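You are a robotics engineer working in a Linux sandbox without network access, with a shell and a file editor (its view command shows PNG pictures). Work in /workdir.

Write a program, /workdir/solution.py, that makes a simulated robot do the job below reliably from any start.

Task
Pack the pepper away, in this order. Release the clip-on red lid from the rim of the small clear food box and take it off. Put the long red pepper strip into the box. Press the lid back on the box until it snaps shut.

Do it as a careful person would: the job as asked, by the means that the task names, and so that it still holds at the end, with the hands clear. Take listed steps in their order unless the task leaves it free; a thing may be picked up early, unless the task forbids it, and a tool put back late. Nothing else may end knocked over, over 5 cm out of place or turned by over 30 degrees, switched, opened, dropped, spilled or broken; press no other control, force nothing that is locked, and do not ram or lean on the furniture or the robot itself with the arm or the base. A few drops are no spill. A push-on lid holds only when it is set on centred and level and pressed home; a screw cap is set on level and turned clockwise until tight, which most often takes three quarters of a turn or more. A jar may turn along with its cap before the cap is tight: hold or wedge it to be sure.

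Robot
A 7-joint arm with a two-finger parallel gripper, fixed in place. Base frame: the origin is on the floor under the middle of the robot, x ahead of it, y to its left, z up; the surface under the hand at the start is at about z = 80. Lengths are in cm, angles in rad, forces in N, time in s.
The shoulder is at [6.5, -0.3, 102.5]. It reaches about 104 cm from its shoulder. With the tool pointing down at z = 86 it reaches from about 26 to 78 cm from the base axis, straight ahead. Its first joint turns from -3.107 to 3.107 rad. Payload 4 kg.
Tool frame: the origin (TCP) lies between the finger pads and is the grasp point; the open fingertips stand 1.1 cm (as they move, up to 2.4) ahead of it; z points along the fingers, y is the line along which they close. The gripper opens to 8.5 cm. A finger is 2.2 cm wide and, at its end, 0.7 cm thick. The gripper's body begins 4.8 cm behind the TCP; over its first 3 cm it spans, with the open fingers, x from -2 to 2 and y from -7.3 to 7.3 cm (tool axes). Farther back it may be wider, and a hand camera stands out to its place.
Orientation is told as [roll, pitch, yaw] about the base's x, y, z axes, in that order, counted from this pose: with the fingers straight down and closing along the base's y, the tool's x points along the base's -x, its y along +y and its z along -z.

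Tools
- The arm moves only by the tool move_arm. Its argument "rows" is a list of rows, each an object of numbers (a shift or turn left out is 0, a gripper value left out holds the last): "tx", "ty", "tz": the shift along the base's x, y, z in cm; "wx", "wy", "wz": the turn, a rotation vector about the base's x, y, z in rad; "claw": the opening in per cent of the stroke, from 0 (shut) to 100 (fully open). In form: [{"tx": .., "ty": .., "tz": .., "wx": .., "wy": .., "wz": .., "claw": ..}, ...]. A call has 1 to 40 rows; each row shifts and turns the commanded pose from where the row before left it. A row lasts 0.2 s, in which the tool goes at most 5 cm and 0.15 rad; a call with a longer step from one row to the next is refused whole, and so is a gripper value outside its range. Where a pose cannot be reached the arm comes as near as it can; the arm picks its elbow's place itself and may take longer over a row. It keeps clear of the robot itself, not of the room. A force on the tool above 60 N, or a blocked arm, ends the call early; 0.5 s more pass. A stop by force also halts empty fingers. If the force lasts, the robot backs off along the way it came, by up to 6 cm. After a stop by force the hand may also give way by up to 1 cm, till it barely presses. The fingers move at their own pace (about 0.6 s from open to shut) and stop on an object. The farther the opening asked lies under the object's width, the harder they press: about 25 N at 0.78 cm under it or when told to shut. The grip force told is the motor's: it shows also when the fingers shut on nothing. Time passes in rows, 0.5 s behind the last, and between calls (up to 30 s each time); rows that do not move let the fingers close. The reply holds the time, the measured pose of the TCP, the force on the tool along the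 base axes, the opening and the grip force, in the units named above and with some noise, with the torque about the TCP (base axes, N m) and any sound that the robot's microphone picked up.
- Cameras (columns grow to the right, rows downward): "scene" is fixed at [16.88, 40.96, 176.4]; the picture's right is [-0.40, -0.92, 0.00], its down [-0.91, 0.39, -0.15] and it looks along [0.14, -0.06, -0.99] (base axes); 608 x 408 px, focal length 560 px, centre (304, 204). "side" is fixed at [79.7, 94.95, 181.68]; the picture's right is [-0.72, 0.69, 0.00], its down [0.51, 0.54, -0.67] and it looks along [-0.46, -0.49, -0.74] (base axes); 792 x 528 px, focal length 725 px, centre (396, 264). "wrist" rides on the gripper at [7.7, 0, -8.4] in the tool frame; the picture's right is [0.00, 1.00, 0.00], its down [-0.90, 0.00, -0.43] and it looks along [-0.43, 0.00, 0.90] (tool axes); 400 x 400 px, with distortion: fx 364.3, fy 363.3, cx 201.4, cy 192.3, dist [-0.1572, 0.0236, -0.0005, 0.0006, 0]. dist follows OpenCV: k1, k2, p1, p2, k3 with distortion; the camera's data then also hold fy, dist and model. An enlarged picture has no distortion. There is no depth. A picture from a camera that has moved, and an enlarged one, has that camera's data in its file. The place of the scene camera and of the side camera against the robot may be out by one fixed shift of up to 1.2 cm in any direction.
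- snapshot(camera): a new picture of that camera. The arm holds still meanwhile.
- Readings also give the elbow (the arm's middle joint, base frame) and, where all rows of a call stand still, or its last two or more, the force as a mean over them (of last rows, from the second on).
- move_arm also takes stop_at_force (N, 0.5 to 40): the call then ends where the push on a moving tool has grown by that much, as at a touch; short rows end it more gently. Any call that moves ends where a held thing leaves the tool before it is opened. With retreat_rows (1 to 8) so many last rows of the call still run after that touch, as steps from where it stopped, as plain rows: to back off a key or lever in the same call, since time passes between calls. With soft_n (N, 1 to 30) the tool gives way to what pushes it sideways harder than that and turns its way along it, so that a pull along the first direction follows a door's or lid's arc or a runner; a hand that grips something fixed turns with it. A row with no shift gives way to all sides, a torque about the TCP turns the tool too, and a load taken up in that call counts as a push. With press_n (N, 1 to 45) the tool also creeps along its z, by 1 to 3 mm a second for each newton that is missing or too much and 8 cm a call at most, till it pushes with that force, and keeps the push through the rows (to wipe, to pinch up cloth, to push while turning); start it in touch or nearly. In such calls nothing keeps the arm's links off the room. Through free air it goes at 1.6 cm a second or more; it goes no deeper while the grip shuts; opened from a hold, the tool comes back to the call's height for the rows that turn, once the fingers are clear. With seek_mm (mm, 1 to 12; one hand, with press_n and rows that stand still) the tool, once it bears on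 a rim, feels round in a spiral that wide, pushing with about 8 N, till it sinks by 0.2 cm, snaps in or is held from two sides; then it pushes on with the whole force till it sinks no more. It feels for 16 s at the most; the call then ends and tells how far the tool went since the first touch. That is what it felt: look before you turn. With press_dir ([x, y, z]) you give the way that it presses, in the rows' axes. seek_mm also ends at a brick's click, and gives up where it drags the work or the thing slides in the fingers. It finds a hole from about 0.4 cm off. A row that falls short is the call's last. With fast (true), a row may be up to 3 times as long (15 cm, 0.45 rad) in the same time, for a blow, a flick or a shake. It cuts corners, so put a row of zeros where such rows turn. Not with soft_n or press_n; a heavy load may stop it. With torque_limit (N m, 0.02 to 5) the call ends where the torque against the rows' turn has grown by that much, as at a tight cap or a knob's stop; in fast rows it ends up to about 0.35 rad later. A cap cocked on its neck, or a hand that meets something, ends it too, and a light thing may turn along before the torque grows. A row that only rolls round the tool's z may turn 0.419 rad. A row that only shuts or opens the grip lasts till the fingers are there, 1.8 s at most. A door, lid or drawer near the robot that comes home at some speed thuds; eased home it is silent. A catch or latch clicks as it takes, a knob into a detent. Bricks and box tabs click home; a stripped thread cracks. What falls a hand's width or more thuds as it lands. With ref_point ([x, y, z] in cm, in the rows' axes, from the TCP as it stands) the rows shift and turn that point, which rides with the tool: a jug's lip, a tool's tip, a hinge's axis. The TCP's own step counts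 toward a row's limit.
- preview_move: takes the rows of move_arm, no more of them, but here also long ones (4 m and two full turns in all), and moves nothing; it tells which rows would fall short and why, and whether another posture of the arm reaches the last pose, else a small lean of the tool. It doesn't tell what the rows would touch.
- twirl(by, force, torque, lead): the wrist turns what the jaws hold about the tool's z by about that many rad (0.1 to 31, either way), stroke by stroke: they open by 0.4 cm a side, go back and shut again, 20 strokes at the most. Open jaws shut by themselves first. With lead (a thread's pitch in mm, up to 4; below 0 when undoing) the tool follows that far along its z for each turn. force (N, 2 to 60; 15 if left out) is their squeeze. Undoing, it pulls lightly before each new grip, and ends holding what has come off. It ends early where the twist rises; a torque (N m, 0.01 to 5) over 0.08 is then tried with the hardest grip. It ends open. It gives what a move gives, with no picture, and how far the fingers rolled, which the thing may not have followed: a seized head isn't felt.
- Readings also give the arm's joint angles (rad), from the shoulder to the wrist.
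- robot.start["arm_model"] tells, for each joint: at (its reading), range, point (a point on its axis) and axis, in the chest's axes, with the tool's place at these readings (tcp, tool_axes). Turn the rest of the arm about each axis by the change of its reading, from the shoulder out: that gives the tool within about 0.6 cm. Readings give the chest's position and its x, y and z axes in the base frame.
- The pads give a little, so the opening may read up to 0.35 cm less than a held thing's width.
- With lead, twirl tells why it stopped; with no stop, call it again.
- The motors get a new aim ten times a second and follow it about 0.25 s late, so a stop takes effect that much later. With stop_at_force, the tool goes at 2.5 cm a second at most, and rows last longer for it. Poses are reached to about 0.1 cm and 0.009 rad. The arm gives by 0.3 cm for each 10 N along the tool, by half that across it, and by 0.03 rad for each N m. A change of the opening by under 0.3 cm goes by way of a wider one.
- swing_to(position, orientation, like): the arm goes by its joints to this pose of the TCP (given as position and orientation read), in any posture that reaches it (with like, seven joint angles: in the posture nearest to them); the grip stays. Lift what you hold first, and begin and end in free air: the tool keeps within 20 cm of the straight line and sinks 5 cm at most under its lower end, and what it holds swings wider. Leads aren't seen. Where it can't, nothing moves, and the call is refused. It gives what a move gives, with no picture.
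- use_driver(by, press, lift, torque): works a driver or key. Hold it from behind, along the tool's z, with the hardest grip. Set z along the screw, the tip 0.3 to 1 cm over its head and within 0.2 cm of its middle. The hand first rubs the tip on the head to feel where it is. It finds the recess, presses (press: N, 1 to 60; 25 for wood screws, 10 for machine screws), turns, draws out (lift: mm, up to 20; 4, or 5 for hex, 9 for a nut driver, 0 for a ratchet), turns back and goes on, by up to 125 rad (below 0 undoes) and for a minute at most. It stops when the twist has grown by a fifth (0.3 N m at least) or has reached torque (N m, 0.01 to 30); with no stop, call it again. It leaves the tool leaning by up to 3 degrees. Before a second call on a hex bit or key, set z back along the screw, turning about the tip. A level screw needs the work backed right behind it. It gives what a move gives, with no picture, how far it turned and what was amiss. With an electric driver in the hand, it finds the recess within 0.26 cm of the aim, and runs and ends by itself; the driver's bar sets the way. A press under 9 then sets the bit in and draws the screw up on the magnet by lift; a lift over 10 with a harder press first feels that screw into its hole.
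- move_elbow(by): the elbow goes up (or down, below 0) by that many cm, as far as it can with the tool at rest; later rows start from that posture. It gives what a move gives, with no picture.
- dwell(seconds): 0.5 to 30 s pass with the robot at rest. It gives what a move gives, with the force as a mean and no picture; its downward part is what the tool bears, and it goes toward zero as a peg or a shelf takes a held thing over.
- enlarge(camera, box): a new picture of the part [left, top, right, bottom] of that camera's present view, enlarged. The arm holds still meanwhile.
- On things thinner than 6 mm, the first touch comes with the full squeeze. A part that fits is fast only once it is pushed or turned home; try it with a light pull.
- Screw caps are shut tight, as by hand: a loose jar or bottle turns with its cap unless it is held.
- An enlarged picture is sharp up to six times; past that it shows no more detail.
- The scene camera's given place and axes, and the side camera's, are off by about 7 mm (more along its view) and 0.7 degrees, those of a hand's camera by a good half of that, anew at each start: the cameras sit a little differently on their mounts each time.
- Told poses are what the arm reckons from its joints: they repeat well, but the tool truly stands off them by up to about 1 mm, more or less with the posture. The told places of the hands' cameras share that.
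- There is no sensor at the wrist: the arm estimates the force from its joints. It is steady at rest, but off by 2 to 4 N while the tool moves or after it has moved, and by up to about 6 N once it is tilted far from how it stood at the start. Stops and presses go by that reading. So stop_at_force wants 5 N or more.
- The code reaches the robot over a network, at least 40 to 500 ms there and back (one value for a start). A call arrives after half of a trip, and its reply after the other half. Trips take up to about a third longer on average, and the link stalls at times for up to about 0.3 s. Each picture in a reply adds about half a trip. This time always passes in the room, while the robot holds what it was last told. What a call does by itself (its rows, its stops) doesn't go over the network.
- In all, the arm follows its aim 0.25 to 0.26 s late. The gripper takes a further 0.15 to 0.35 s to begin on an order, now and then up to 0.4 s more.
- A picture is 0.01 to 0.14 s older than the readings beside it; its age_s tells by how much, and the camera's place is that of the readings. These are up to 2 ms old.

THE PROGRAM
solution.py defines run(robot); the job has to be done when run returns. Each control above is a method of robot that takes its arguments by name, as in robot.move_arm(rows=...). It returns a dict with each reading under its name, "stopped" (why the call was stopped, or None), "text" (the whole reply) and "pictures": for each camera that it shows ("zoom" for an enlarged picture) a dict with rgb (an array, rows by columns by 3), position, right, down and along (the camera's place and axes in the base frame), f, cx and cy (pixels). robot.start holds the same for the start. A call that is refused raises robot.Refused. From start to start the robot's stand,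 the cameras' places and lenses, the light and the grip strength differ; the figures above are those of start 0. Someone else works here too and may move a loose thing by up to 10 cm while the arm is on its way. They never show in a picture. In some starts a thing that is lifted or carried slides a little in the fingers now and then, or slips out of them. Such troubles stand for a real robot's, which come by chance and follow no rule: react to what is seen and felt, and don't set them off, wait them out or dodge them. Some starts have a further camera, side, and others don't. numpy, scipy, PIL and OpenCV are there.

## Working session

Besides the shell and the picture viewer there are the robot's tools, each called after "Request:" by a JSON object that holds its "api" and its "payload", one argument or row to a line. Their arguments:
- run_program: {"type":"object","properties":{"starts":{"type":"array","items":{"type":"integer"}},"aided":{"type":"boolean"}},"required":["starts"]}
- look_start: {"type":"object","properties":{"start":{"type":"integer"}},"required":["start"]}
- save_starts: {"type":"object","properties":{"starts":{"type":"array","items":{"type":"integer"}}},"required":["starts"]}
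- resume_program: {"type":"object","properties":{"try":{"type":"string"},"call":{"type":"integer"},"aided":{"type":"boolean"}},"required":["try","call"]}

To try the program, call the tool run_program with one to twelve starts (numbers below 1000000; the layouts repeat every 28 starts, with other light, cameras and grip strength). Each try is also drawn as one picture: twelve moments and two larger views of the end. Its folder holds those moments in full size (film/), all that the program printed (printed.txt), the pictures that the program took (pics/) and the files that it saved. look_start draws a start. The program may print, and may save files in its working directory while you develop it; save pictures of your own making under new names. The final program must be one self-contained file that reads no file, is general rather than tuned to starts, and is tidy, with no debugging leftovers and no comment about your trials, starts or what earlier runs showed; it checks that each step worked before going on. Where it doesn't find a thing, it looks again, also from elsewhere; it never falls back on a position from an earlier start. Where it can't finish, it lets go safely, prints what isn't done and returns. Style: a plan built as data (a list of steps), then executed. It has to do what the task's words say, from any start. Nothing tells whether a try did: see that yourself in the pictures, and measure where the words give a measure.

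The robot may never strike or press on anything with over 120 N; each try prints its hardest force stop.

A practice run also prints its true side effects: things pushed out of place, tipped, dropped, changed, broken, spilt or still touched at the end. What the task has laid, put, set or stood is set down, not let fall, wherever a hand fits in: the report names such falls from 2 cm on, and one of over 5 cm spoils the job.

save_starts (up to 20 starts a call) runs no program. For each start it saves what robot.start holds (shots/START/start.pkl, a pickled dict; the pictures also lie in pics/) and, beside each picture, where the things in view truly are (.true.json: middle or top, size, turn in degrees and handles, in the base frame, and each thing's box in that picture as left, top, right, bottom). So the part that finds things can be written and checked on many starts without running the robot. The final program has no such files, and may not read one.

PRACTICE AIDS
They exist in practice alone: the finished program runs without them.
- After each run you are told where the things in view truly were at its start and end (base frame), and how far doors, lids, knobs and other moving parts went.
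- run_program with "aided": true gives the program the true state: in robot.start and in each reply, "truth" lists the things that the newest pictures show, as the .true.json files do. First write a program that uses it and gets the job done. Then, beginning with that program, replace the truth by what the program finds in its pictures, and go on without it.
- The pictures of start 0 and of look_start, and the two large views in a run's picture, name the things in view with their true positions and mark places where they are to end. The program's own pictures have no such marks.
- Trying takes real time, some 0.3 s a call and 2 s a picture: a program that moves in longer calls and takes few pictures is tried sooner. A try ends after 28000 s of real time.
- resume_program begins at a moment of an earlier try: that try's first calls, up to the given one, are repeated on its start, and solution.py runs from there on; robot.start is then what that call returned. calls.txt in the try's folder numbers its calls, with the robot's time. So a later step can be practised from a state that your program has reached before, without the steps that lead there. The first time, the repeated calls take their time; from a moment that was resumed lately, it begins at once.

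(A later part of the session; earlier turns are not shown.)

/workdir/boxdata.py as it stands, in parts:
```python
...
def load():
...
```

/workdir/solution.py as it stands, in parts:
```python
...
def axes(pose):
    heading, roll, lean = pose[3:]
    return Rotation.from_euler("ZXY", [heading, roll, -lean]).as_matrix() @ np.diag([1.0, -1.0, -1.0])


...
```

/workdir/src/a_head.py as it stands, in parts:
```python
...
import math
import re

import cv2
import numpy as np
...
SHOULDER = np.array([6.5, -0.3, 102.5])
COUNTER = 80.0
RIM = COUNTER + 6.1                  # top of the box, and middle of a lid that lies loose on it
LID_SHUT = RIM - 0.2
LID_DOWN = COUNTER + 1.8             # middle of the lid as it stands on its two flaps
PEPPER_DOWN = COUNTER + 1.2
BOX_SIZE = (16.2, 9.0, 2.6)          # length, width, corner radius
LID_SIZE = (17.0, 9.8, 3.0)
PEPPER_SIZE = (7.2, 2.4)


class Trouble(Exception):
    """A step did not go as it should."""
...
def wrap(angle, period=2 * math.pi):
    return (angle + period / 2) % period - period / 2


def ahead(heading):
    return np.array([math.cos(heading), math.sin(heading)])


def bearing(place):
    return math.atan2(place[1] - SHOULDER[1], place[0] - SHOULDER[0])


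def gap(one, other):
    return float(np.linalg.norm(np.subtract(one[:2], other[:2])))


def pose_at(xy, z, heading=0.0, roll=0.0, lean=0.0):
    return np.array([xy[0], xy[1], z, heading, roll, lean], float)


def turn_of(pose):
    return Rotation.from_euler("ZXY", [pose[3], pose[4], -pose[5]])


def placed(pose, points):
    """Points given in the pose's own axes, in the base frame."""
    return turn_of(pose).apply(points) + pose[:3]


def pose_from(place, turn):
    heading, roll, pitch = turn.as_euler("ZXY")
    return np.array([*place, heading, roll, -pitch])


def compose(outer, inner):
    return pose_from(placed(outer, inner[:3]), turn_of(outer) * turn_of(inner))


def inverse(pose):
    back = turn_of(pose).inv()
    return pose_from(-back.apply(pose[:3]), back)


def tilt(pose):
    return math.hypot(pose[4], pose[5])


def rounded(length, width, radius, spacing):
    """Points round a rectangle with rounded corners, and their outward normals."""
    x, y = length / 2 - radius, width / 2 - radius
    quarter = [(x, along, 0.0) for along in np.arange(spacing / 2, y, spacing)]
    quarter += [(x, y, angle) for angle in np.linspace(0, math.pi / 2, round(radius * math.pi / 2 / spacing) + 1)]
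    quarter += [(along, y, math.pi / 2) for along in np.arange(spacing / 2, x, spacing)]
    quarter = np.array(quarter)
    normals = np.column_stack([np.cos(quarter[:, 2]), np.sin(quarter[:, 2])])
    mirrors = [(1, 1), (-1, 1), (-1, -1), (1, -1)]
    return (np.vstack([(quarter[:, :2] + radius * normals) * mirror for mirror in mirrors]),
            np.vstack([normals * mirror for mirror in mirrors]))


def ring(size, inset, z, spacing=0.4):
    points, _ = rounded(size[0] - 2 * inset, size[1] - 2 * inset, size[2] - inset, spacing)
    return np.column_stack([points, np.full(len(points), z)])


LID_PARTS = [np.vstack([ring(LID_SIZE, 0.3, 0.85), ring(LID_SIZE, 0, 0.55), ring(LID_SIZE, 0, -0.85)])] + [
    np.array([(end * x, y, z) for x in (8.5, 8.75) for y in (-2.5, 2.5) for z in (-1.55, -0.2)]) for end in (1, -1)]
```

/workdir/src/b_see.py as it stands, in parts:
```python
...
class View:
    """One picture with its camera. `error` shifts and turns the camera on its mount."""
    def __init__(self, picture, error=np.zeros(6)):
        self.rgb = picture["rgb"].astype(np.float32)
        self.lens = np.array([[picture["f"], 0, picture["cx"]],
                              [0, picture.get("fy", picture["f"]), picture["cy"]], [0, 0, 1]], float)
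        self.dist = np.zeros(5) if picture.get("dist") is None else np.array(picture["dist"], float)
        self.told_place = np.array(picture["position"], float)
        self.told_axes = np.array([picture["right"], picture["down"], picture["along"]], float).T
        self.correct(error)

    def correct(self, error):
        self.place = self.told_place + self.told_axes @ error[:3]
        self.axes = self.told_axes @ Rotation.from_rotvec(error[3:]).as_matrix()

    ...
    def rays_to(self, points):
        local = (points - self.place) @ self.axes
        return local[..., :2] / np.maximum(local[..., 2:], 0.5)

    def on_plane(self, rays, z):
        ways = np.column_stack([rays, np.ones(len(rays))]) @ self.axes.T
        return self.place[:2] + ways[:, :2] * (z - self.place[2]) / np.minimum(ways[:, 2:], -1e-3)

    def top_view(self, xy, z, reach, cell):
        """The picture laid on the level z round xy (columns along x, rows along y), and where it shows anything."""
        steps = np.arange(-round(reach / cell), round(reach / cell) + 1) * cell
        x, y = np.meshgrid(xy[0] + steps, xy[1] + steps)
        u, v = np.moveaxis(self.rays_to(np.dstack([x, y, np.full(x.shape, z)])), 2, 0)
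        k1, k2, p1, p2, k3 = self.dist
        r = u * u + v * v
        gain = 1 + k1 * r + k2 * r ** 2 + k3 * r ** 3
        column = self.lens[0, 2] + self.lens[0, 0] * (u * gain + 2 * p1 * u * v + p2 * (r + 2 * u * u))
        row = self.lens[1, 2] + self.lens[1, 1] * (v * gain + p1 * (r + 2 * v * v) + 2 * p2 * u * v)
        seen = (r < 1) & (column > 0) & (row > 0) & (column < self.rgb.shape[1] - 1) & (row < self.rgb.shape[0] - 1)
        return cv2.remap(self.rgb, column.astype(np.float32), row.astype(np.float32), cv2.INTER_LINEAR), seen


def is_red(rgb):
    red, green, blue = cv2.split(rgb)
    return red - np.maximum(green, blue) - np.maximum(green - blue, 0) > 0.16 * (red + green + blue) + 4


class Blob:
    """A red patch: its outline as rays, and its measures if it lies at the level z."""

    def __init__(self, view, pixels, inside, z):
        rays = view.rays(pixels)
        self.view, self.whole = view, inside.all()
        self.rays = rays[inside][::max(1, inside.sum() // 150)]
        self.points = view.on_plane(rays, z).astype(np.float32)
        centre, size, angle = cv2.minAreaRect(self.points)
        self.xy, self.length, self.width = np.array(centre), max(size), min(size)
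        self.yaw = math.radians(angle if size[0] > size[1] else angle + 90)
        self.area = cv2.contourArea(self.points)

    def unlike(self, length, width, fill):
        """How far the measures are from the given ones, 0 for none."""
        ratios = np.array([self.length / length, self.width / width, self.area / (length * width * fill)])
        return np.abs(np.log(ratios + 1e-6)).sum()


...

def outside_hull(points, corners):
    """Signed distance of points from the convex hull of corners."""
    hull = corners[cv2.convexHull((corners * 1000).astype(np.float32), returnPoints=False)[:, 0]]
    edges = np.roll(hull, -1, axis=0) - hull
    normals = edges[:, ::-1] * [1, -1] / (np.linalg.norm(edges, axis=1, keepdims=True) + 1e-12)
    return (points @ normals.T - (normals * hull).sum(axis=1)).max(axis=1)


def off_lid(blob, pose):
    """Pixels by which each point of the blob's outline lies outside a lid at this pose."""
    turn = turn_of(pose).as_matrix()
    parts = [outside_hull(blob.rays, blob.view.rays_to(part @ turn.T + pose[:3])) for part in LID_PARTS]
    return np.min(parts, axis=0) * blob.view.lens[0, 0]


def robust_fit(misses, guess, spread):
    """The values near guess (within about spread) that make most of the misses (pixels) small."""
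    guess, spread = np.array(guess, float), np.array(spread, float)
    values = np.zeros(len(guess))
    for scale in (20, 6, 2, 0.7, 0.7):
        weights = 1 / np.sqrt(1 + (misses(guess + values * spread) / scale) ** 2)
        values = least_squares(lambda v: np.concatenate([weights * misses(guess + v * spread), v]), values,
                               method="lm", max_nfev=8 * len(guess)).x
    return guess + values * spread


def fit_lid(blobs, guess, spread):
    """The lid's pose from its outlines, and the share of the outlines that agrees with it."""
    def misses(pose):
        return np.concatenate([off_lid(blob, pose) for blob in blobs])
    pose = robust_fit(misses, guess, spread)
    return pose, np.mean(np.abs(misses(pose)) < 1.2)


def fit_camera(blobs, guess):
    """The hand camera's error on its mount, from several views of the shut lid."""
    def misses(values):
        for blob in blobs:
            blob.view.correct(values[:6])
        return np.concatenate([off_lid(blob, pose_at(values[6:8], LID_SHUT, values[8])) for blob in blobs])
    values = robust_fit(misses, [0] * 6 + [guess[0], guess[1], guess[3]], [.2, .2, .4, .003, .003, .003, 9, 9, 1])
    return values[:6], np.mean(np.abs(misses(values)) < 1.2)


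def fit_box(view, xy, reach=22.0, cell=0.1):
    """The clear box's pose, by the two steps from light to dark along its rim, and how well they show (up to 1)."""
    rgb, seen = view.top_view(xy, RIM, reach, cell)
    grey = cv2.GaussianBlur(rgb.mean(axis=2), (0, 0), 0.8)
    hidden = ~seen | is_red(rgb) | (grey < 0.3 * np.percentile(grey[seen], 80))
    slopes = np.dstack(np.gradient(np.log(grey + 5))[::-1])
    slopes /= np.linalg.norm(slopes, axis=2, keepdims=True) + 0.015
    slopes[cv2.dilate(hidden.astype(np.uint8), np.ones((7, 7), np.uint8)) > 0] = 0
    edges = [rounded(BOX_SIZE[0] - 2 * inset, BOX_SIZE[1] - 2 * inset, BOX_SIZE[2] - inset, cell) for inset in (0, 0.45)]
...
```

View /workdir/v/a.png

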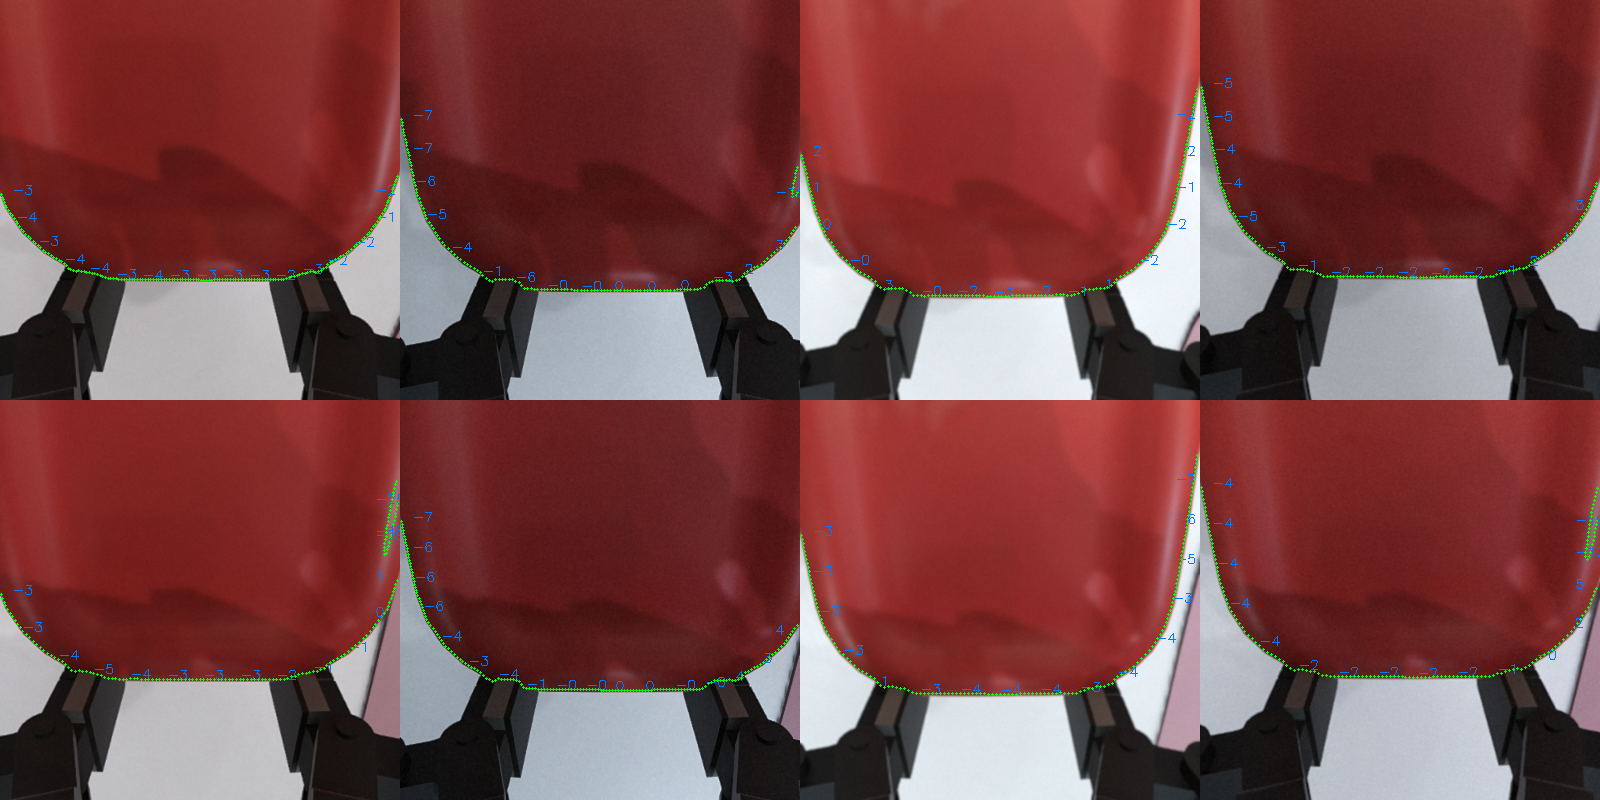

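```bash
cd /workdir; python3 - <<'E'
s=open('src/b_see.py').read()
old=s[s.index('class Blob:'):s.index('def robust_fit')]
new='''def outside_hull(points, corners):
    """Signed distance of points from the convex hull of corners."""
    hull = corners[cv2.convexHull((corners * 1000).astype(np.float32), returnPoints=False)[:, 0]]
    edges = np.roll(hull, -1, axis=0) - hull
    normals = edges[:, ::-1] * [1, -1] / (np.linalg.norm(edges, axis=1, keepdims=True) + 1e-12)
    return (points @ normals.T - (normals * hull).sum(axis=1)).max(axis=1)


class Blob:
    """A red patch: its outline as rays (less the notches that gleams leave), and its measures at the level z."""

    def __init__(self, view, pixels, inside, z):
        rays = view.rays(pixels)
        sound = inside & (outside_hull(rays, rays) > -2 / view.focal)
        self.view, self.whole = view, inside.all()
        self.rays = rays[sound][::max(1, sound.sum() // 150)]
        self.points = view.on_plane(rays, z).astype(np.float32)
        centre, size, angle = cv2.minAreaRect(self.points)
        self.xy, self.length, self.width = np.array(centre), max(size), min(size)
        self.yaw = math.radians(angle if size[0] > size[1] else angle + 90)
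        self.area = cv2.contourArea(self.points)

    def unlike(self, size):
        """How far the measures are from those of a rounded thing of this size, 0 for none."""
        ratios = np.array([self.length / size[0], self.width / size[1], self.area / (0.85 * size[0] * size[1])])
        return np.abs(np.log(ratios + 1e-6)).sum()


def red_blobs(view, z, without=None, zoom=3):
    """The red patches of a picture, largest first; `without` is the pose of a lid to leave out."""
    mask = is_red(cv2.resize(cv2.GaussianBlur(view.rgb, (0, 0), 0.8), None, fx=zoom, fy=zoom)).astype(np.uint8)
    if without is not None:
        spots, seen = view.pixels(placed(without, np.vstack(LID_PARTS) * [1.03, 1.05, 1]))
        if seen.any():
            cv2.fillConvexPoly(mask, cv2.convexHull(np.int32((spots + 0.5) * zoom)), 0)
    blobs = []
    for contour in cv2.findContours(mask, cv2.RETR_EXTERNAL, cv2.CHAIN_APPROX_NONE)[0]:
        pixels = contour[:, 0]
        inside = (pixels > zoom).all(axis=1) & (pixels < np.array(mask.shape[::-1]) - 1 - zoom).all(axis=1)
        if inside.sum() > 15 * zoom and cv2.contourArea(contour) > 20 * zoom ** 2:
            blobs.append(Blob(view, (pixels + 0.5) / zoom - 0.5, inside, z))
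    return sorted((blob for blob in blobs if len(blob.rays) > 10), key=lambda blob: -blob.area)


def off_lid(blob, pose):
    """Pixels by which each point of the blob's outline lies outside a lid at this pose."""
    turn = turn_of(pose).as_matrix()
    parts = [outside_hull(blob.rays, blob.view.rays_to(part @ turn.T + pose[:3])) for part in LID_PARTS]
    return np.min(parts, axis=0) * blob.view.focal


'''
s=s.replace(old,new)
old=s[s.index('    def top_view'):s.index('def is_red')]
new='''    def pixels(self, points):
        """Where points show in the picture, and whether they do."""
        u, v = np.moveaxis(np.clip(self.rays_to(points), -1, 1), -1, 0)
        k1, k2, p1, p2, k3 = self.dist
        r = u * u + v * v
        gain = 1 + k1 * r + k2 * r ** 2 + k3 * r ** 3
        bent = np.stack([u * gain + 2 * p1 * u * v + p2 * (r + 2 * u * u),
                         v * gain + p1 * (r + 2 * v * v) + 2 * p2 * u * v], axis=-1)
        spots = (bent * np.diag(self.lens)[:2] + self.lens[:2, 2]).astype(np.float32)
        return spots, (r < 1) & ((spots > 0) & (spots < np.array(self.rgb.shape[1::-1]) - 1)).all(axis=-1)

    def top_view(self, xy, z, reach, cell):
        """The picture laid on the level z round xy (columns along x, rows along y), and where it shows anything."""
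        steps = np.arange(-round(reach / cell), round(reach / cell) + 1) * cell
        x, y = np.meshgrid(xy[0] + steps, xy[1] + steps)
        spots, seen = self.pixels(np.dstack([x, y, np.full(x.shape, z)]))
        return cv2.remap(self.rgb, spots, None, cv2.INTER_LINEAR), seen


'''
s=s.replace(old,new)
s=s.replace('''        self.lens = np.array([[picture["f"], 0, picture["cx"]],
                              [0, picture.get("fy", picture["f"]), picture["cy"]], [0, 0, 1]], float)
''','''        self.focal = picture["f"]
        self.lens = np.array([[self.focal, 0, picture["cx"]],
                              [0, picture.get("fy") or self.focal, picture["cy"]], [0, 0, 1]], float)
''')
old=s[s.index('def robust_fit'):s.index('def fit_box')]
new='''def robust_fit(misses, guess, spread):
    """The values near guess that make most of the misses (pixels) small, and the share that is small."""
    guess, spread = np.array(guess, float), np.array(spread, float)
    values = np.zeros(len(guess))
    for scale in (20, 6, 2, 0.7, 0.7):
        weights = 1 / np.sqrt(1 + (misses(guess + values * spread) / scale) ** 2)
        values = least_squares(lambda v: np.concatenate([weights * misses(guess + v * spread), v]), values,
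                               method="lm", max_nfev=8 * len(guess)).x
    found = guess + values * spread
    return found, np.mean(1 / (1 + (misses(found) / 1.5) ** 4))


def fit_lid(blob):
    """The pose of a lid that shows whole, level or not, and how well it fits (up to 1)."""
    fits = []
    for roll, lean in ((0, 0), (0.6, 0), (-0.6, 0), (0, 0.35), (0, -0.35)):
        guess = pose_at(blob.xy, (RIM + LID_DOWN) / 2, blob.yaw, roll, lean)
        fits.append(robust_fit(lambda pose: off_lid(blob, pose), guess, [9, 9, 9, 1, 0.3, 0.3]))
        if fits[0][1] > 0.95 and tilt(fits[0][0]) < LEVEL:
            break
    return max(fits, key=lambda fit: fit[1])


def fit_camera(blobs):
    """The hand camera's error on its mount, from several views of the shut lid, and how well it fits."""
    def misses(values):
        for blob in blobs:
            blob.view.correct(values[:6])
        return np.concatenate([off_lid(blob, pose_at(values[6:8], LID_SHUT, values[8])) for blob in blobs])

    guess = [0] * 6 + [*blobs[0].xy, blobs[0].yaw]
    values, fits = robust_fit(misses, guess, [0.2, 0.2, 0.4, 0.003, 0.003, 0.003, 9, 9, 1])
    return values[:6], fits


'''
s=s.replace(old,new)
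s+='''def clutter(view, box, reach=45.0, cell=0.25):
    """A function that tells what share of some points round the box is not seen to be bare counter."""
    rgb, seen = view.top_view(box, COUNTER, reach, cell)
    logs = np.log(cv2.GaussianBlur(rgb, (0, 0), 1.0) + 5)

    def at(layer, points):
        return map_coordinates(layer.astype(float), ((points[:, :2] - box[:2] + reach) / cell)[:, ::-1].T, order=0)

    around = placed(box, ring(BOX_SIZE, -3.5, 0))
    around = around[at(seen, around) > 0]
    change = logs - [np.median(at(logs[..., k], around)) for k in range(3)]
    light = change.mean(axis=2)
    bare = seen & (np.abs(light) < 0.4) & (np.ptp(change, axis=2) < 0.14) & (np.hypot(*np.gradient(light)) < 0.07)
    return lambda points: 1 - at(bare, points).mean()


'''
open('src/b_see.py','w').write(s)
h=open('src/a_head.py').read()
h=h.replace('''PEPPER_SIZE = (7.2, 2.4)
''','''PEPPER_SIZE = (7.1, 2.3)
FLAP_WIDTH = 5.0
LEVEL = 0.06                         # a lid that is tilted less than this lies flat
FINGERS = 2.4                        # from the TCP to the tips of shut fingers
TRAVEL = RIM + 7.5                   # the TCP passes over everything at this height
''').replace("import re\n","import re\nfrom collections import Counter, namedtuple\n")
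h=h.replace('''def rounded(''','''def facing(pose, heading):
    """A thing that is alike at both ends, with the end ahead that lies nearer to this heading."""
    return pose if abs(wrap(pose[3] - heading)) <= math.pi / 2 else compose(pose, pose_at((0, 0), 0, math.pi))


def outside(pose, size, points):
    """How far points lie outside the rounded outline of a thing at this pose, seen from above."""
    local = np.abs(placed(inverse(pose), points)[..., :2]) - np.array(size[:2]) / 2 + size[2]
    return np.linalg.norm(np.maximum(local, 0), axis=-1) + np.minimum(local.max(axis=-1), 0) - size[2]


def rounded(''')
open('src/a_head.py','w').write(h)
E
cat > src/c_arm.py <<'E'
# ---------------------------------------------------------------- moving

class Arm:
    """Moves in terms of poses, and keeps the latest readings and all sounds."""

    def __init__(self, robot):
        self.robot, self.state, self.sounds = robot, robot.start, []

    def call(self, tool, **arguments):
        try:
            reply = getattr(self.robot, tool)(**arguments)
        except self.robot.Refused as refusal:
            raise Trouble(f"{tool} was refused: {refusal}") from refusal
        for heard in re.findall(r"heard: (.*)", reply["text"]):
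            self.sounds += re.findall(r"pop|snap", heard)
        if "position" in reply:
            self.state = reply
        return reply

    def pose(self):
        """The hand's pose, with the heading counted on as the last joint is wound."""
        turn = Rotation.from_euler("xyz", self.state["orientation"]) * Rotation.from_euler("z", math.pi)
        pose = pose_from(self.state["position"], turn)
        wound = bearing(pose) + self.state["joint angles"][6]
        pose[3] = wound + wrap(pose[3] - wound)
        return pose

    def holds(self):
        return self.state["gripper_force"] > 3 and self.state["grip_width"] > 0.8

    def follow(self, path, touch=None, width=None):
        """Pass the poses, one a row. With `touch` (N) it ends at a contact, and tells whether there was one."""
        rows, last = [], self.pose()
        for pose in path:
            turn = (turn_of(pose) * turn_of(last).inv()).as_rotvec()
            rows.append(dict(zip(("tx", "ty", "tz", "wx", "wy", "wz"), map(float, [*(pose - last)[:3], *turn]))))
            last = pose
        if width is not None:
            rows[0]["claw"] = min(100.0, width / 8.5 * 100)
        options = {"stop_at_force": touch} if touch else {}
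        for first in range(0, len(rows), 40):
            stopped = self.call("move_arm", rows=rows[first:first + 40], **options)["stopped"]
            if stopped and (not touch or "left the tool" in stopped):
                raise Trouble(stopped)
            if stopped:
                return True
        return False

    def go(self, goal, step=4.5, touch=None, width=None):
        """Move straight to a pose by `step` a row at most: evenly when feeling for a touch, else easing in and out."""
        start, goal = self.pose(), np.array(goal, float)
        goal[3] = bearing(goal) + wrap(goal[3] - bearing(goal))
        change = goal - start
        rows = max(np.linalg.norm(change[:3]) / step, np.linalg.norm(change[3:]) / 0.12, 1)
        if touch:
            shares = np.linspace(0, 1, math.ceil(rows) + 1)[1:]
        else:
            shares = [*(1 - np.cos(np.linspace(0, math.pi, math.ceil(rows * math.pi / 2) + 1)[1:])) / 2, 1]
        return self.follow([start + share * change for share in shares], touch, width)

    def creep(self, goal, step=0.45):
        """Move slowly to a pose where the way should be free."""
        if self.go(goal, step, touch=9):
            raise Trouble("something is in the hand's way")
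        if np.linalg.norm((self.pose() - goal)[:3]) > 0.5:
            raise Trouble("the hand cannot reach its place")

    def back(self, by):
        self.go(compose(self.pose(), pose_at((-by, 0), 0)), step=0.6)

    def rise(self, z=TRAVEL, step=2.5):
        pose = self.pose()
        if pose[2] < z - 0.5:
            self.go(pose_at(pose, z, *pose[3:]), step)

    def travel(self, goal, width=None):
        """Go to a pose over the top of things, keeping the elbow up."""
        if gap(goal, self.pose()) > 5:
            self.rise()
        if gap(goal, self.pose()) > 5 and goal[2] < TRAVEL:
            self.go(pose_at(goal, TRAVEL, *goal[3:]), width=width)
        self.go(goal, width=width)
        if abs(self.state["joint angles"][2]) > 0.6:
            self.call("move_elbow", by=40.0)

    def unfold(self, goal):
        """Go to a high pose by the joints, into the plain posture with the elbow up."""
        orientation = (turn_of(goal) * Rotation.from_euler("z", math.pi)).as_euler("xyz")
        like = [bearing(goal), 0.4, 0.0, 1.3, 0.0, 1.4, wrap(goal[3] - bearing(goal))]
        try:
            self.call("swing_to", position=goal[:3].tolist(), orientation=orientation.tolist(), like=like)
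        except Trouble:
            self.call("move_elbow", by=40.0)

    def claw(self, width):
        self.call("move_arm", rows=[{"claw": float(np.clip(width / 8.5 * 100, 0, 100))}, {"tz": 0.0}, {"tz": 0.0}])


class Eyes:
    """Takes the cameras to the things and finds them."""
    CLOSE, WIDE = 25.0, 46.0

    def __init__(self, arm):
        pictures = arm.robot.start["pictures"]
        wrist, into_hand = View(pictures["wrist"]), inverse(arm.pose())
        along = turn_of(into_hand).apply(wrist.axes[:, 2])
        self.arm, self.error = arm, np.zeros(6)
        self.fixed = [camera for camera in pictures if camera != "wrist"]
        self.hand = inverse(pose_from(placed(into_hand, wrist.place), Rotation.from_euler("y", math.atan2(-along[0], -along[2]))))

    def snap(self, camera="wrist"):
        picture = self.arm.call("snapshot", camera=camera)["pictures"][camera]
        return View(picture, self.error) if camera == "wrist" else View(picture)

    def above(self, xy, z, heading):
        """A picture straight down from this place."""
        self.arm.travel(compose(pose_at(xy, z, heading), self.hand))
        return self.snap()

    def wider_views(self, near):
        """Pictures from high over a place and from either side of it, and those of the fixed cameras."""
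        reach = np.clip(gap(near, SHOULDER), 42, 65)
        for turn in (0, 0.5, -0.5, -1, 0, 1):
            heading = bearing(near) + turn
            yield self.above(SHOULDER[:2] + reach * ahead(heading), COUNTER + self.WIDE, heading)
            for camera in self.fixed:
                yield self.snap(camera)

    def find(self, name, near, examine, suspect):
        """`examine` the place; if that gives nothing, those that `suspect` picks from wider views."""
        found = examine(near[:2])
        if found is not None:
            return found
        for view in self.wider_views(near):
            for xy in suspect(view):
                found = examine(xy) if 25 < gap(xy, SHOULDER) < 85 else None
                if found is not None:
                    return found
        raise Trouble(f"the {name} is nowhere to be seen")

    def lid_blob(self, xy, z, heading, height=CLOSE):
        """The large red patch at about xy, seen from right above it."""
        for _ in range(4):
            blobs = red_blobs(self.above(xy, z + height, heading), z)
            if not blobs or blobs[0].area < 35:
                return None
            if blobs[0].whole and gap(blobs[0].xy, xy) < 2:
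                return blobs[0]
            xy = blobs[0].xy
        return None

    def lid(self, near):
        def examine(xy):
            blob = self.lid_blob(xy, near[2] + 0.5, near[3])
            pose, fits = fit_lid(blob) if blob else (None, 0)
            return facing(pose, near[3]) if fits > 0.55 and COUNTER < pose[2] < RIM + 4 else None

        return self.find("lid", near, examine, lambda view: [b.xy for b in red_blobs(view, RIM - 2) if b.area > 60])

    def box(self, near):
        """The open box, and the picture that shows it."""
        def examine(xy):
            for _ in range(3):
                view = self.above(xy, RIM + self.CLOSE, near[3])
                pose, shows = fit_box(view, xy)
                if shows < 0.25:
                    break
                if shows > 0.35 and gap(pose, xy) < 2:
                    return facing(pose, near[3]), view
                xy = pose[:2]
            return None

        def suspect(view):
            pose, shows = fit_box(view, near, reach=32)
            return [pose[:2]] if shows > 0.25 else []

        return self.find("box", near, examine, suspect)

    def pepper(self, near, lid):
        def strips(view, limit):
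            blobs = [b for b in red_blobs(view, PEPPER_DOWN, lid) if b.whole and b.unlike(PEPPER_SIZE) < limit]
            return sorted(blobs, key=lambda blob: blob.unlike(PEPPER_SIZE))

        def examine(xy):
            for _ in range(3):
                found = strips(self.above(xy, PEPPER_DOWN + self.CLOSE, bearing(xy)), 0.9)
                if not found:
                    break
                if gap(found[0].xy, xy) < 3:
                    return pose_at(found[0].xy, PEPPER_DOWN, found[0].yaw)
                xy = found[0].xy
            return None

        return self.find("pepper strip", near, examine, lambda view: [blob.xy for blob in strips(view, 1.5)])

    def confirm_lid(self, lid):
        """Make sure, from where the hand is now, that the lid is still in its place."""
        for blob in red_blobs(self.snap(), lid[2])[:1]:
            pose, fits = robust_fit(lambda pose: off_lid(blob, pose), lid, [1, 1, 0.1, 0.1, 0.005, 0.005])
            if fits > 0.4 and gap(pose, lid) < 0.5 and abs(pose[3] - lid[3]) < 0.06:
                return
        raise Trouble("the lid is no longer where it was")


E
cat > src/d_job.py <<'E'
# ---------------------------------------------------------------- the steps

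def wrist_reach(hand):
    """How far the arm's wrist is from its shoulder with the hand at this pose; 73 is the most."""
    return np.linalg.norm(placed(hand, [0, 0, 31.0]) - SHOULDER)


def at_flap(lid, back=0.0, up=0.0):
    """The hand's pose for pinching the flap at the lid's rear end by its two edges."""
    return compose(lid, pose_at((-9.15 - back, 0), 0.55 + up))


class Job:
    """The steps and their checks. It remembers where each thing was last seen."""

    def __init__(self, robot):
        self.arm = Arm(robot)
        self.eyes = Eyes(self.arm)
        hand, scene = self.arm.pose(), View(robot.start["pictures"]["scene"])
        self.lid = self.first_sight(scene, LID_SHUT, LID_SIZE, hand)
        self.pepper = self.first_sight(scene, PEPPER_DOWN, PEPPER_SIZE, hand)
        self.box = None
        self.hold = None             # the held lid's pose in the hand's axes
        self.hold_bias = None        # what the hand camera makes of it, less what it is
        self.put_down = None         # how to get rid of what the hand holds

    @staticmethod
    def first_sight(view, z, size, hand):
        """The red patch most like a thing of this size; with none, the search is to begin under the hand."""
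        blobs = [blob for blob in red_blobs(view, z) if blob.unlike(size) < 1.5]
        if not blobs:
            return pose_at(hand, z, bearing(hand))
        blob = min(blobs, key=lambda blob: blob.unlike(size))
        return pose_at(blob.xy, z, blob.yaw)

    def let_go(self):
        """Set down whatever the hand holds, and lift the hand clear."""
        put_down, self.put_down = self.put_down, None
        if put_down and self.arm.holds():
            put_down()
        self.arm.rise()

    # The box with its lid on

    def face_lid(self):
        """Count the lid from the end that the arm reaches best when it lies low to prise."""
        ends = [facing(self.lid, self.lid[3] + turn) for turn in (0, math.pi)]
        self.lid = min(ends, key=lambda end: abs(wrist_reach(compose(end, pose_at((-8, 0), -3, lean=1.08))) - 48))

    def survey(self):
        """Find the shut box, and learn from three views of its lid how the hand camera sits."""
        self.face_lid()
        self.arm.unfold(pose_at(self.lid, max(self.arm.pose()[2], RIM + 22), self.lid[3]))
        self.lid = self.eyes.lid(self.lid)
        self.face_lid()
        heading = self.lid[3]
        turned = heading - math.copysign(2.1, wrap(heading - bearing(self.lid)))
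        blobs = [self.eyes.lid_blob(self.lid[:2], LID_SHUT, *how) for how in ((heading, 21), (turned, 25), (heading, 36))]
        error, fits = fit_camera(blobs) if all(blobs) else (None, 0)
        if fits < 0.85:
            raise Trouble("the views of the lid do not agree")
        self.eyes.error = error
        self.box = pose_at(self.lid, RIM, heading)

    def surveyed(self):
        return self.box is not None

    def unclip(self):
        """Hold the box by its sides under one end of the lid, and tip the fingers up against the lid's edge."""
        arm = self.arm
        self.lid = self.eyes.lid(self.lid)
        self.face_lid()
        lid = pose_at(self.lid, LID_SHUT, self.lid[3])
        self.box = pose_at(lid, RIM, lid[3])

        def hand(back, z, swing=0.0):
            return compose(pose_at(lid, 0, lid[3]), pose_at((-back, 0), z, lean=1.082 - swing))

        low = COUNTER + 2.55
        arm.travel(hand(13, low + 8), width=8.5)
        arm.creep(hand(12, low))
        self.eyes.confirm_lid(lid)
        try:
            arm.creep(hand(5.8, low))
            arm.claw(0)
            arm.follow([hand(5.3 + 0.5 * math.cos(swing) + 0.65 * math.sin(swing),
                             low + 0.65 * (1 - math.cos(swing)) + 0.5 * math.sin(swing), swing)
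                        for swing in np.linspace(0.02, 0.64, 32)])
        finally:
            arm.claw(8.5)
            for back, up, step in ((1, 0, 0.3), (5.5, 1, 1.5)):
                arm.go(arm.pose() + [*(-back * ahead(lid[3])), up, 0, 0, 0], step)

    def unclipped(self):
        return self.arm.sounds[-1:] == ["pop"]

    # The lid in the hand

    def see_lid(self):
        """Look for the lid; one that lies flat on the box or on the counter is at a known height."""
        self.lid = self.eyes.lid(self.lid)
        for z in (RIM, LID_DOWN):
            if tilt(self.lid) < LEVEL and -0.45 < self.lid[2] - z < 0.25:
                self.lid = pose_at(self.lid, z, self.lid[3])
                return z
        return None

    def seen_hold(self, guess, spread):
        hand = self.arm.pose()
        for blob in red_blobs(self.eyes.snap(), hand[2])[:1]:
            hold, fits = robust_fit(lambda hold: off_lid(blob, compose(hand, hold)), guess, spread)
            if fits > 0.4:
                return hold
        raise Trouble("the lid does not sit well in the fingers")

    def take_lid(self, place):
        """Pinch the lid's flap. `place` is where it is to go if something goes wrong."""
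        arm, lid = self.arm, self.lid
        arm.travel(at_flap(lid, 1.45, 5.5), width=FLAP_WIDTH + 0.8)
        self.eyes.confirm_lid(lid)
        arm.creep(at_flap(lid, 1.45))
        try:
            arm.creep(at_flap(lid))
            arm.claw(0)
            if abs(arm.state["grip_width"] - FLAP_WIDTH) > 0.4:
                raise Trouble("the fingers missed the lid's flap")
            self.hold = compose(inverse(arm.pose()), lid) * [1, 0, 1, 0, 0, 1]
            self.hold_bias = self.seen_hold(self.hold, [1, 1, 1, 0.02, 0.005, 0.001]) - self.hold
        except Trouble:
            self.release_lid()
            raise
        self.put_down = lambda: self.set_lid_down(place)

    def hand_for(self, lid):
        return compose(lid, inverse(self.hold))

    def carry_lid(self, lid, step):
        """Bring the held lid to a pose, and make up for it if it has slid in the fingers on the way."""
        for _ in range(3):
            self.arm.go(self.hand_for(lid), step)
            self.lid = compose(self.arm.pose(), self.hold)
            if not self.arm.holds():
                raise Trouble("the lid slipped out of the fingers")
            seen = self.seen_hold(self.hold + self.hold_bias, [1, 0.1, 1, 0.005, 0.005, 0.03]) - self.hold_bias
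            if np.linalg.norm((seen - self.hold) * [1, 1, 1, 9, 9, 9]) < 0.3:
                return
            self.hold = seen

    def lift_lid_to(self, place):
        """Lift the lid straight up and carry it over a place, with its free end a little high."""
        lid = compose(self.arm.pose(), self.hold)
        self.carry_lid(lid + [0, 0, 2.5, 0, 0, 0], 0.7)
        self.carry_lid(pose_at(lid, RIM + 5, lid[3], lean=0.12), 2)
        self.carry_lid(pose_at(place, RIM + 5, place[3], lean=0.12), 3)

    def release_lid(self):
        self.put_down = None
        self.arm.claw(FLAP_WIDTH + 1.1)
        self.arm.back(1.4)
        self.arm.rise()

    def set_lid_down(self, place):
        self.lift_lid_to(place)
        self.carry_lid(pose_at(place, LID_DOWN + 1.2, place[3]), 2)
        self.arm.go(self.hand_for(pose_at(place, LID_DOWN - 0.4, place[3])), 0.2, touch=5)
        self.release_lid()

    def free_place(self):
        """A place for the lid on bare counter: near the box, within reach, and off the pepper's way to the box."""
        box = self.box
        view = self.eyes.above(placed(box, [-15, 0, 0]), COUNTER + Eyes.WIDE + 4, box[3])
        covered = clutter(view, box)
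        footprint = np.vstack([ring(LID_SIZE, inset, 0) for inset in (-2.5, -1.5, -0.5, 0.5, 1.5, 2.5)] +
                              [[(x, y, 0) for x in np.arange(-13, 6.0) for y in np.arange(-2.5, 3)]])
        way = np.linspace(self.pepper[:3], box[:3], 20)

        def cost(place):
            crowding = max(0, 5 - outside(box, BOX_SIZE, placed(place, ring(LID_SIZE, 0, 0))).min())
            crossing = max(0, 8 - outside(place, LID_SIZE, way).min())
            stretch = max(0, abs(gap(at_flap(place), SHOULDER) - 49) - 16)
            return 150 * covered(placed(place, footprint)) + 5 * (crowding + stretch) + crossing + 0.3 * gap(place, box)

        return min((compose(box, pose_at((x, y), LID_DOWN - RIM)) for x in np.arange(-30, 5, 1.5)
                    for y in np.arange(-21, 22, 1.5)), key=cost)

    def take_lid_off(self):
        place = self.free_place()
        self.see_lid()
        self.take_lid(place)
        self.set_lid_down(place)

    def lid_is_off(self):
        resting = self.see_lid()
        if resting == RIM:
            self.box = self.lid.copy()
        return resting == LID_DOWN

    # The pepper strip

    def pepper_grip(self):
        """The hand's pose for the strip. It leans along the strip, so that one end will reach the box's floor first."""
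        def cost(hand):
            return 5 * max(0, wrist_reach(hand) - 70) + abs(wrap(hand[3] - self.box[3])) + 5 * abs(hand[4])

        tips = [pose_at(self.pepper, COUNTER + 0.3, self.pepper[3] + turn, roll, 0.3)
                for turn in (0, math.pi) for roll in np.linspace(-0.4, 0.4, 9)]
        return min((compose(tip, pose_at((0, 0), FINGERS)) for tip in tips), key=cost)

    def take_pepper(self):
        arm = self.arm
        self.pepper = self.eyes.pepper(self.pepper, self.lid)
        grip = self.pepper_grip()
        arm.travel(grip + [0, 0, 6, 0, 0, 0], width=4.2)
        if not any(gap(blob.xy, self.pepper) < 0.7 for blob in red_blobs(self.eyes.snap(), PEPPER_DOWN, self.lid)):
            raise Trouble("the pepper strip is no longer where it was")
        arm.creep(grip + [0, 0, 1.6, 0, 0, 0])
        arm.go(grip - [0, 0, 0.4, 0, 0, 0], 0.15, touch=5)
        grip[2] = arm.pose()[2] + 0.3
        arm.go(grip, 0.3)
        for width in np.arange(2.9, 0.9, -0.32):
            arm.claw(width)
            if arm.state["gripper_force"] > 6:
                self.put_down = lambda: self.set_pepper_down(grip)
                return
        arm.claw(4.2)
        raise Trouble("the fingers missed the pepper strip")

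    def carry_pepper(self, hand, step):
        try:
            self.arm.go(hand, step)
        finally:
            self.pepper[:2] = self.arm.pose()[:2]
        if not self.arm.holds():
            raise Trouble("the pepper strip slipped out of the fingers")

    def set_pepper_down(self, hand):
        self.arm.rise(RIM + 6)
        self.carry_pepper(pose_at(hand, RIM + 6, *hand[3:]), 3)
        self.carry_pepper(hand + [0, 0, 1.8, 0, 0, 0], 1.5)
        self.arm.go(hand, 0.25, touch=5)
        self.put_down = None
        self.arm.claw(self.arm.state["grip_width"] + 0.8)
        self.arm.rise(step=2)

    def pack_pepper(self):
        self.take_pepper()
        hand = self.arm.pose()
        self.carry_pepper(hand + [0, 0, 2, 0, 0, 0], 1)
        self.carry_pepper(pose_at(hand, RIM + 6, *hand[3:]), 2)
        for _ in range(4):
            over = facing(pose_at(self.box, RIM + 6, self.box[3]), bearing(self.box) + wrap(hand[3] - bearing(hand)) / 2)
            self.carry_pepper(over, 3)
            box, shows = fit_box(self.eyes.snap(), self.box)
            if shows > 0.25 and gap(box, over) < 0.6 and abs(wrap(box[3] - over[3], math.pi)) < 0.1:
                self.set_pepper_down(pose_at(over, COUNTER + 4.3, over[3]))
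                return
            self.box, _ = self.eyes.box(self.box)
        raise Trouble("the box is not under the hand")

    def pepper_is_in(self):
        self.box, view = self.eyes.box(self.box)
        return any(blob.area > 5 and outside(self.box, BOX_SIZE, [*blob.xy, RIM]) < -1.2
                   for blob in red_blobs(view, PEPPER_DOWN, self.lid))

    # The lid back on

    def seat_lid(self):
        """Hook one long side of the lid over the rim, draw it snug, and lower the other side."""
        box = facing(self.box, self.lid[3])

        def hooked(roll, out, up):
            half = BOX_SIZE[1] / 2
            return compose(box, pose_at((0, half * (math.cos(roll) - 1) - out), half * math.sin(roll) + up, roll=roll))

        self.take_lid(self.lid)
        self.lift_lid_to(box)
        self.carry_lid(hooked(0.25, 0.5, 2.8), 1.5)
        self.arm.go(self.hand_for(hooked(0.25, 0.5, 0.15)), 0.25, touch=6)
        path = [hooked(0.25, out, 0.15) for out in np.linspace(0.5, -0.3, 7)[1:]]
        path += [hooked(0.25 * (1 - share), -0.3 - 0.5 * share, 0.15) for share in np.linspace(0, 1, 16)[1:]]
        self.arm.follow([self.hand_for(lid) for lid in path], touch=6)
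        self.lid = compose(self.arm.pose(), self.hold)
        self.release_lid()

    def lid_is_on(self):
        return self.see_lid() == RIM

    def press_lid(self):
        """Press with the shut fingers: in the middle, then if need be harder and toward each end."""
        arm, lid = self.arm, self.lid
        for along, force in ((0, 25), (0, 35), (4, 30), (-4, 30)):
            top = compose(lid, pose_at((along, 0), 0.5 + FINGERS))
            arm.travel(top + [0, 0, 3.5, 0, 0, 0], width=0)
            self.eyes.confirm_lid(lid)
            if not arm.go(top - [0, 0, 1, 0, 0, 0], 0.25, touch=5):
                raise Trouble("the fingers do not meet the lid")
            arm.call("move_arm", rows=[{"tz": 0.0}] * 8, press_n=force)
            arm.rise()
            if not self.unclipped():
                break
        arm.claw(8.5)

    def lid_is_shut(self):
        return not self.unclipped()


Step = namedtuple("Step", "name act done tries")

PLAN = [
    Step("find the food box", Job.survey, Job.surveyed, 4),
    Step("release the lid from the rim", Job.unclip, Job.unclipped, 5),
    Step("take the lid off", Job.take_lid_off, Job.lid_is_off, 10),
    Step("put the pepper strip into the box", Job.pack_pepper, Job.pepper_is_in, 8),
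    Step("set the lid on the box", Job.seat_lid, Job.lid_is_on, 8),
    Step("press the lid until it snaps shut", Job.press_lid, Job.lid_is_shut, 4),
]


def execute(plan, job):
    """Do each step whose check does not hold. After a failure, go through the checks again from the top.

    Returns the steps that are left undone.
    """
    at, acted, failures = 0, False, Counter()
    while at < len(plan):
        step = plan[at]
        try:
            if step.done(job):
                at, acted = at + 1, False
            elif acted:
                raise Trouble("it did not work")
            else:
                step.act(job)
                acted = True
        except Trouble as trouble:
            print(f"Trying to {step.name}: {trouble}")
            try:
                job.let_go()
            except Trouble as another:
                print(f"Letting go: {another}")
            failures[step] += 1
            if failures[step] >= step.tries:
                break
            at, acted = 0, False
    return plan[at:]


def run(robot):
    for step in execute(PLAN, Job(robot)):
        print(f"Not done: {step.name}")
E
cat > devtail.py <<'E'


class _Spy:
    def __init__(s, r):
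        s._r = r; s.start = r.start; s.Refused = r.Refused; s.n = 0; s.T = {}
    def __getattr__(s, name):
        f = getattr(s._r, name)
        def g(**kw):
            try:
                r = f(**kw)
            except s.Refused as e:
                print('REFUSED', name, str(e)[:150]); raise
            s.n += 1
            if name in ('snapshot', 'enlarge'):
                o = ['%s %s y%s t%s' % (t['name'], t['centre'], t.get('yaw'), t.get('tilt')) for t in r.get('truth', []) if t['name'] in ('lid', 'food box', 'pepper strip')]
                print('  #%d %s %s' % (s.n, kw.get('camera'), ' | '.join(o)))
            elif name == 'preview_move':
                print('  #%d preview %s' % (s.n, r['text'][:200].replace('\n', ' / ')))
            else:
                ex = [l[:90] for l in r['text'].split('\n') if l.split(':')[0] not in ('clock', 'position', 'orientation', 'force', 'mean force', 'ft_torque', 'grip_width', 'gripper_force', 'joint angles', 'elbow', 'chest position', 'chest axes', "joints allow a turn about the tool's z of")]
                print('  #%d t=%.0f %s p%s o%s F%s w%s/%s j%s %s %s' % (s.n, r['clock'], 'n%d' % len(kw['rows']) if 'rows' in kw else name, r['position'], np.round(r['orientation'], 2).tolist(), np.round(r['force']).astype(int).tolist(), r['grip_width'], r['gripper_force'], np.round(r['joint angles'], 1).tolist(), ' '.join(ex), 'STOP=' + r['stopped'][:40] if r['stopped'] else ''))
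            return r
        return g
def _fmt(v):
    if isinstance(v, np.ndarray): return str(np.round(v, 2).tolist())
    if isinstance(v, tuple): return ' '.join(_fmt(x) for x in v if not isinstance(x, View))
    if isinstance(v, float): return '%.2f' % v
    return str(v)
def _trace(f, name):
    def g(*a, **k):
        r = f(*a, **k); print('    >', name, _fmt(r)); return r
    return g
for _n in ('fit_box', 'fit_lid', 'fit_camera'):
    globals()[_n] = _trace(globals()[_n], _n)
for _n in ('seen_hold', 'free_place', 'pepper_grip'):
    setattr(Job, _n, _trace(getattr(Job, _n), _n))
def _named(step):
    def act(job):
        print('    == ' + step.name); step.act(job)
    return step._replace(act=act, done=_trace(step.done, step.done.__name__))
PLAN = [_named(s) for s in PLAN]
_run = run
def run(robot):
    import io, contextlib, traceback
    buf = io.StringIO()
    try:
        with contextlib.redirect_stdout(buf):
            _run(_Spy(robot))
    except Exception:
        buf.write(traceback.format_exc())
    open('log.txt', 'w').write(buf.getvalue())
    print('\n'.join(l for l in buf.getvalue().split('\n') if not l.startswith(('  #', '    >', '    ==')))[-600:])
E
cat > mk.sh <<'E'
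#!/bin/bash
cd /workdir
cat src/a_head.py src/b_see.py src/c_arm.py src/d_job.py > prog.py
cat src/a_head.py src/b_see.py > see.py
cat prog.py "$@" devtail.py > solution.py
python3 -c "import solution"
E
./mk.sh; python3 - <<'E'
import pickle
from prog import *
class R: pass
for s in range(40):
    r=R(); r.start=pickle.load(open(f'shots/{s}/start.pkl','rb'))
    j=Job(r); j.face_lid()
    if s==0:
        h=compose(pose_at((20,50),110,1.0),j.eyes.hand); print(h, j.eyes.hand)
    sc=View(r.start['pictures']['scene'])
    print(s,np.round(j.lid[[0,1,3]],1),np.round(j.pepper[:2],1),sorted(round(float(b.unlike(PEPPER_SIZE)),2) for b in red_blobs(sc,81.2))[:3],end=' | ')
E
```

```text
[18.26638823 47.226027   99.03595585  1.          0.          0.44477602] [ -3.27089223  -0.04       -10.96404415  -0.           0.
   0.44477602]
0 [18.4 50.9  2.4] [49.6 46.4] [0.1, 3.05, 4.84] | 1 [24.2 51.7  2.3] [55.8 46.8] [0.19, 1.49, 2.21] | 2 [15.9 53.7  2.4] [48.3 48.9] [0.1, 1.59, 3.87] | 3 [45.3 26.8  1.6] [64.   0.4] [0.2, 0.98, 1.17] | 4 [16.  50.9  2.3] [48.  45.4] [0.09, 0.56, 3.95] | 5 [23.1 55.5  2.4] [55.4 50.6] [0.3, 1.74, 2.19] | 6 [15.4 54.5  2.4] [47.2 49.8] [0.23, 0.52, 0.86] | 7 [45.1 25.4  1.6] [64.5 -0.5] [0.17, 4.1, 4.97] | 8 [19.3 49.7  2.4] [50.6 45.1] [0.14, 1.78, 3.28] | 9 [22.2 53.4  2.4] [53.8 48.4] [0.1, 1.9, 2.96] | 10 [17.7 54.   2.4] [50.2 49.5] [0.35, 1.95, 2.53] | 11 [43.6 27.2  1.6] [63.1  1.5] [0.27, 1.65, 1.9] | 12 [18.9 50.5  2.3] [50.6 45.3] [0.27, 0.79, 2.55] | 13 [22.2 55.2  2.4] [54.1 50.3] [0.19, 1.78, 4.99] | 14 [15.5 55.3  2.4] [47.7 50.2] [0.09, 2.92, 5.03] | 15 [45.4 28.7  1.6] [64.4  2.4] [0.18, 1.0, 1.9] | 16 [18.5 49.5  2.4] [50.  44.6] [0.16, 1.88, 2.34] | 17 [22.1 54.3  2.3] [53.7 49.2] [0.18, 1.75, 4.77] | 18 [14.6 53.7  2.3] [46.8 48.5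] [0.32, 1.94, 3.45] | 19 [44.1 28.3  1.6] [63.1  1.7] [0.28, 1.24, 5.11] | 20 [15.7 53.6  2.3] [47.7 48.3] [0.09, 0.52, 5.0] | 21 [42.2 27.7  1.6] [61.  2.] [0.14, 1.16, 1.8] | 22 [16.6 53.9  2.4] [48.6 48.9] [0.27, 1.94, 2.69] | 23 [44.1 27.5  1.6] [62.9  1.7] [0.11, 0.85, 1.98] | 24 [16.7 51.9  2.4] [48.6 47.1] [0.1, 1.93, 2.98] | 25 [44.4 25.7  1.6] [63.8 -0.6] [0.1, 0.73, 0.86] | 26 [16.  53.   2.4] [47.5 48.1] [0.25, 1.58, 2.41] | 27 [43.1 27.3  1.6] [62.5  1.2] [0.1, 1.87, 3.14] | 28 [18.6 50.8  2.4] [50.6 45.7] [0.25, 1.15, 1.85] | 29 [22.9 53.3  2.4] [54.3 48.3] [0.14, 1.18, 4.92] | 30 [15.3 52.5  2.4] [47.8 47.7] [0.22, 2.0, 2.25] | 31 [42.6 28.5  1.6] [61.5  2.5] [0.07, 2.2, 4.66] | 32 [18.8 51.4  2.4] [50.7 46.6] [0.19, 1.88, 3.61] | 33 [21.  53.9  2.4] [53.4 49. ] [0.17, 1.35, 2.08] | 34 [15.7 55.   2.4] [47.5 49.9] [0.14, 0.95, 1.7] | 35 [43.5 26.1  1.6] [62.5  0. ] [0.27, 0.58, 0.97] | 36 [17.8 50.1  2.4] [49.1 45.5] [0.09, 0.54, 3.66] | 37 [22.7 54.   2.4] [54.7 49.3] [0.14, 1.63, 1.9] | 38 [15.4 55.3  2.4] [46.6 50.4] [0.09, 1.02, 1.89] | 39 [44.8 26.8  1.6] [64.1  0.8] [0.35, 1.48, 2.14] | 
```

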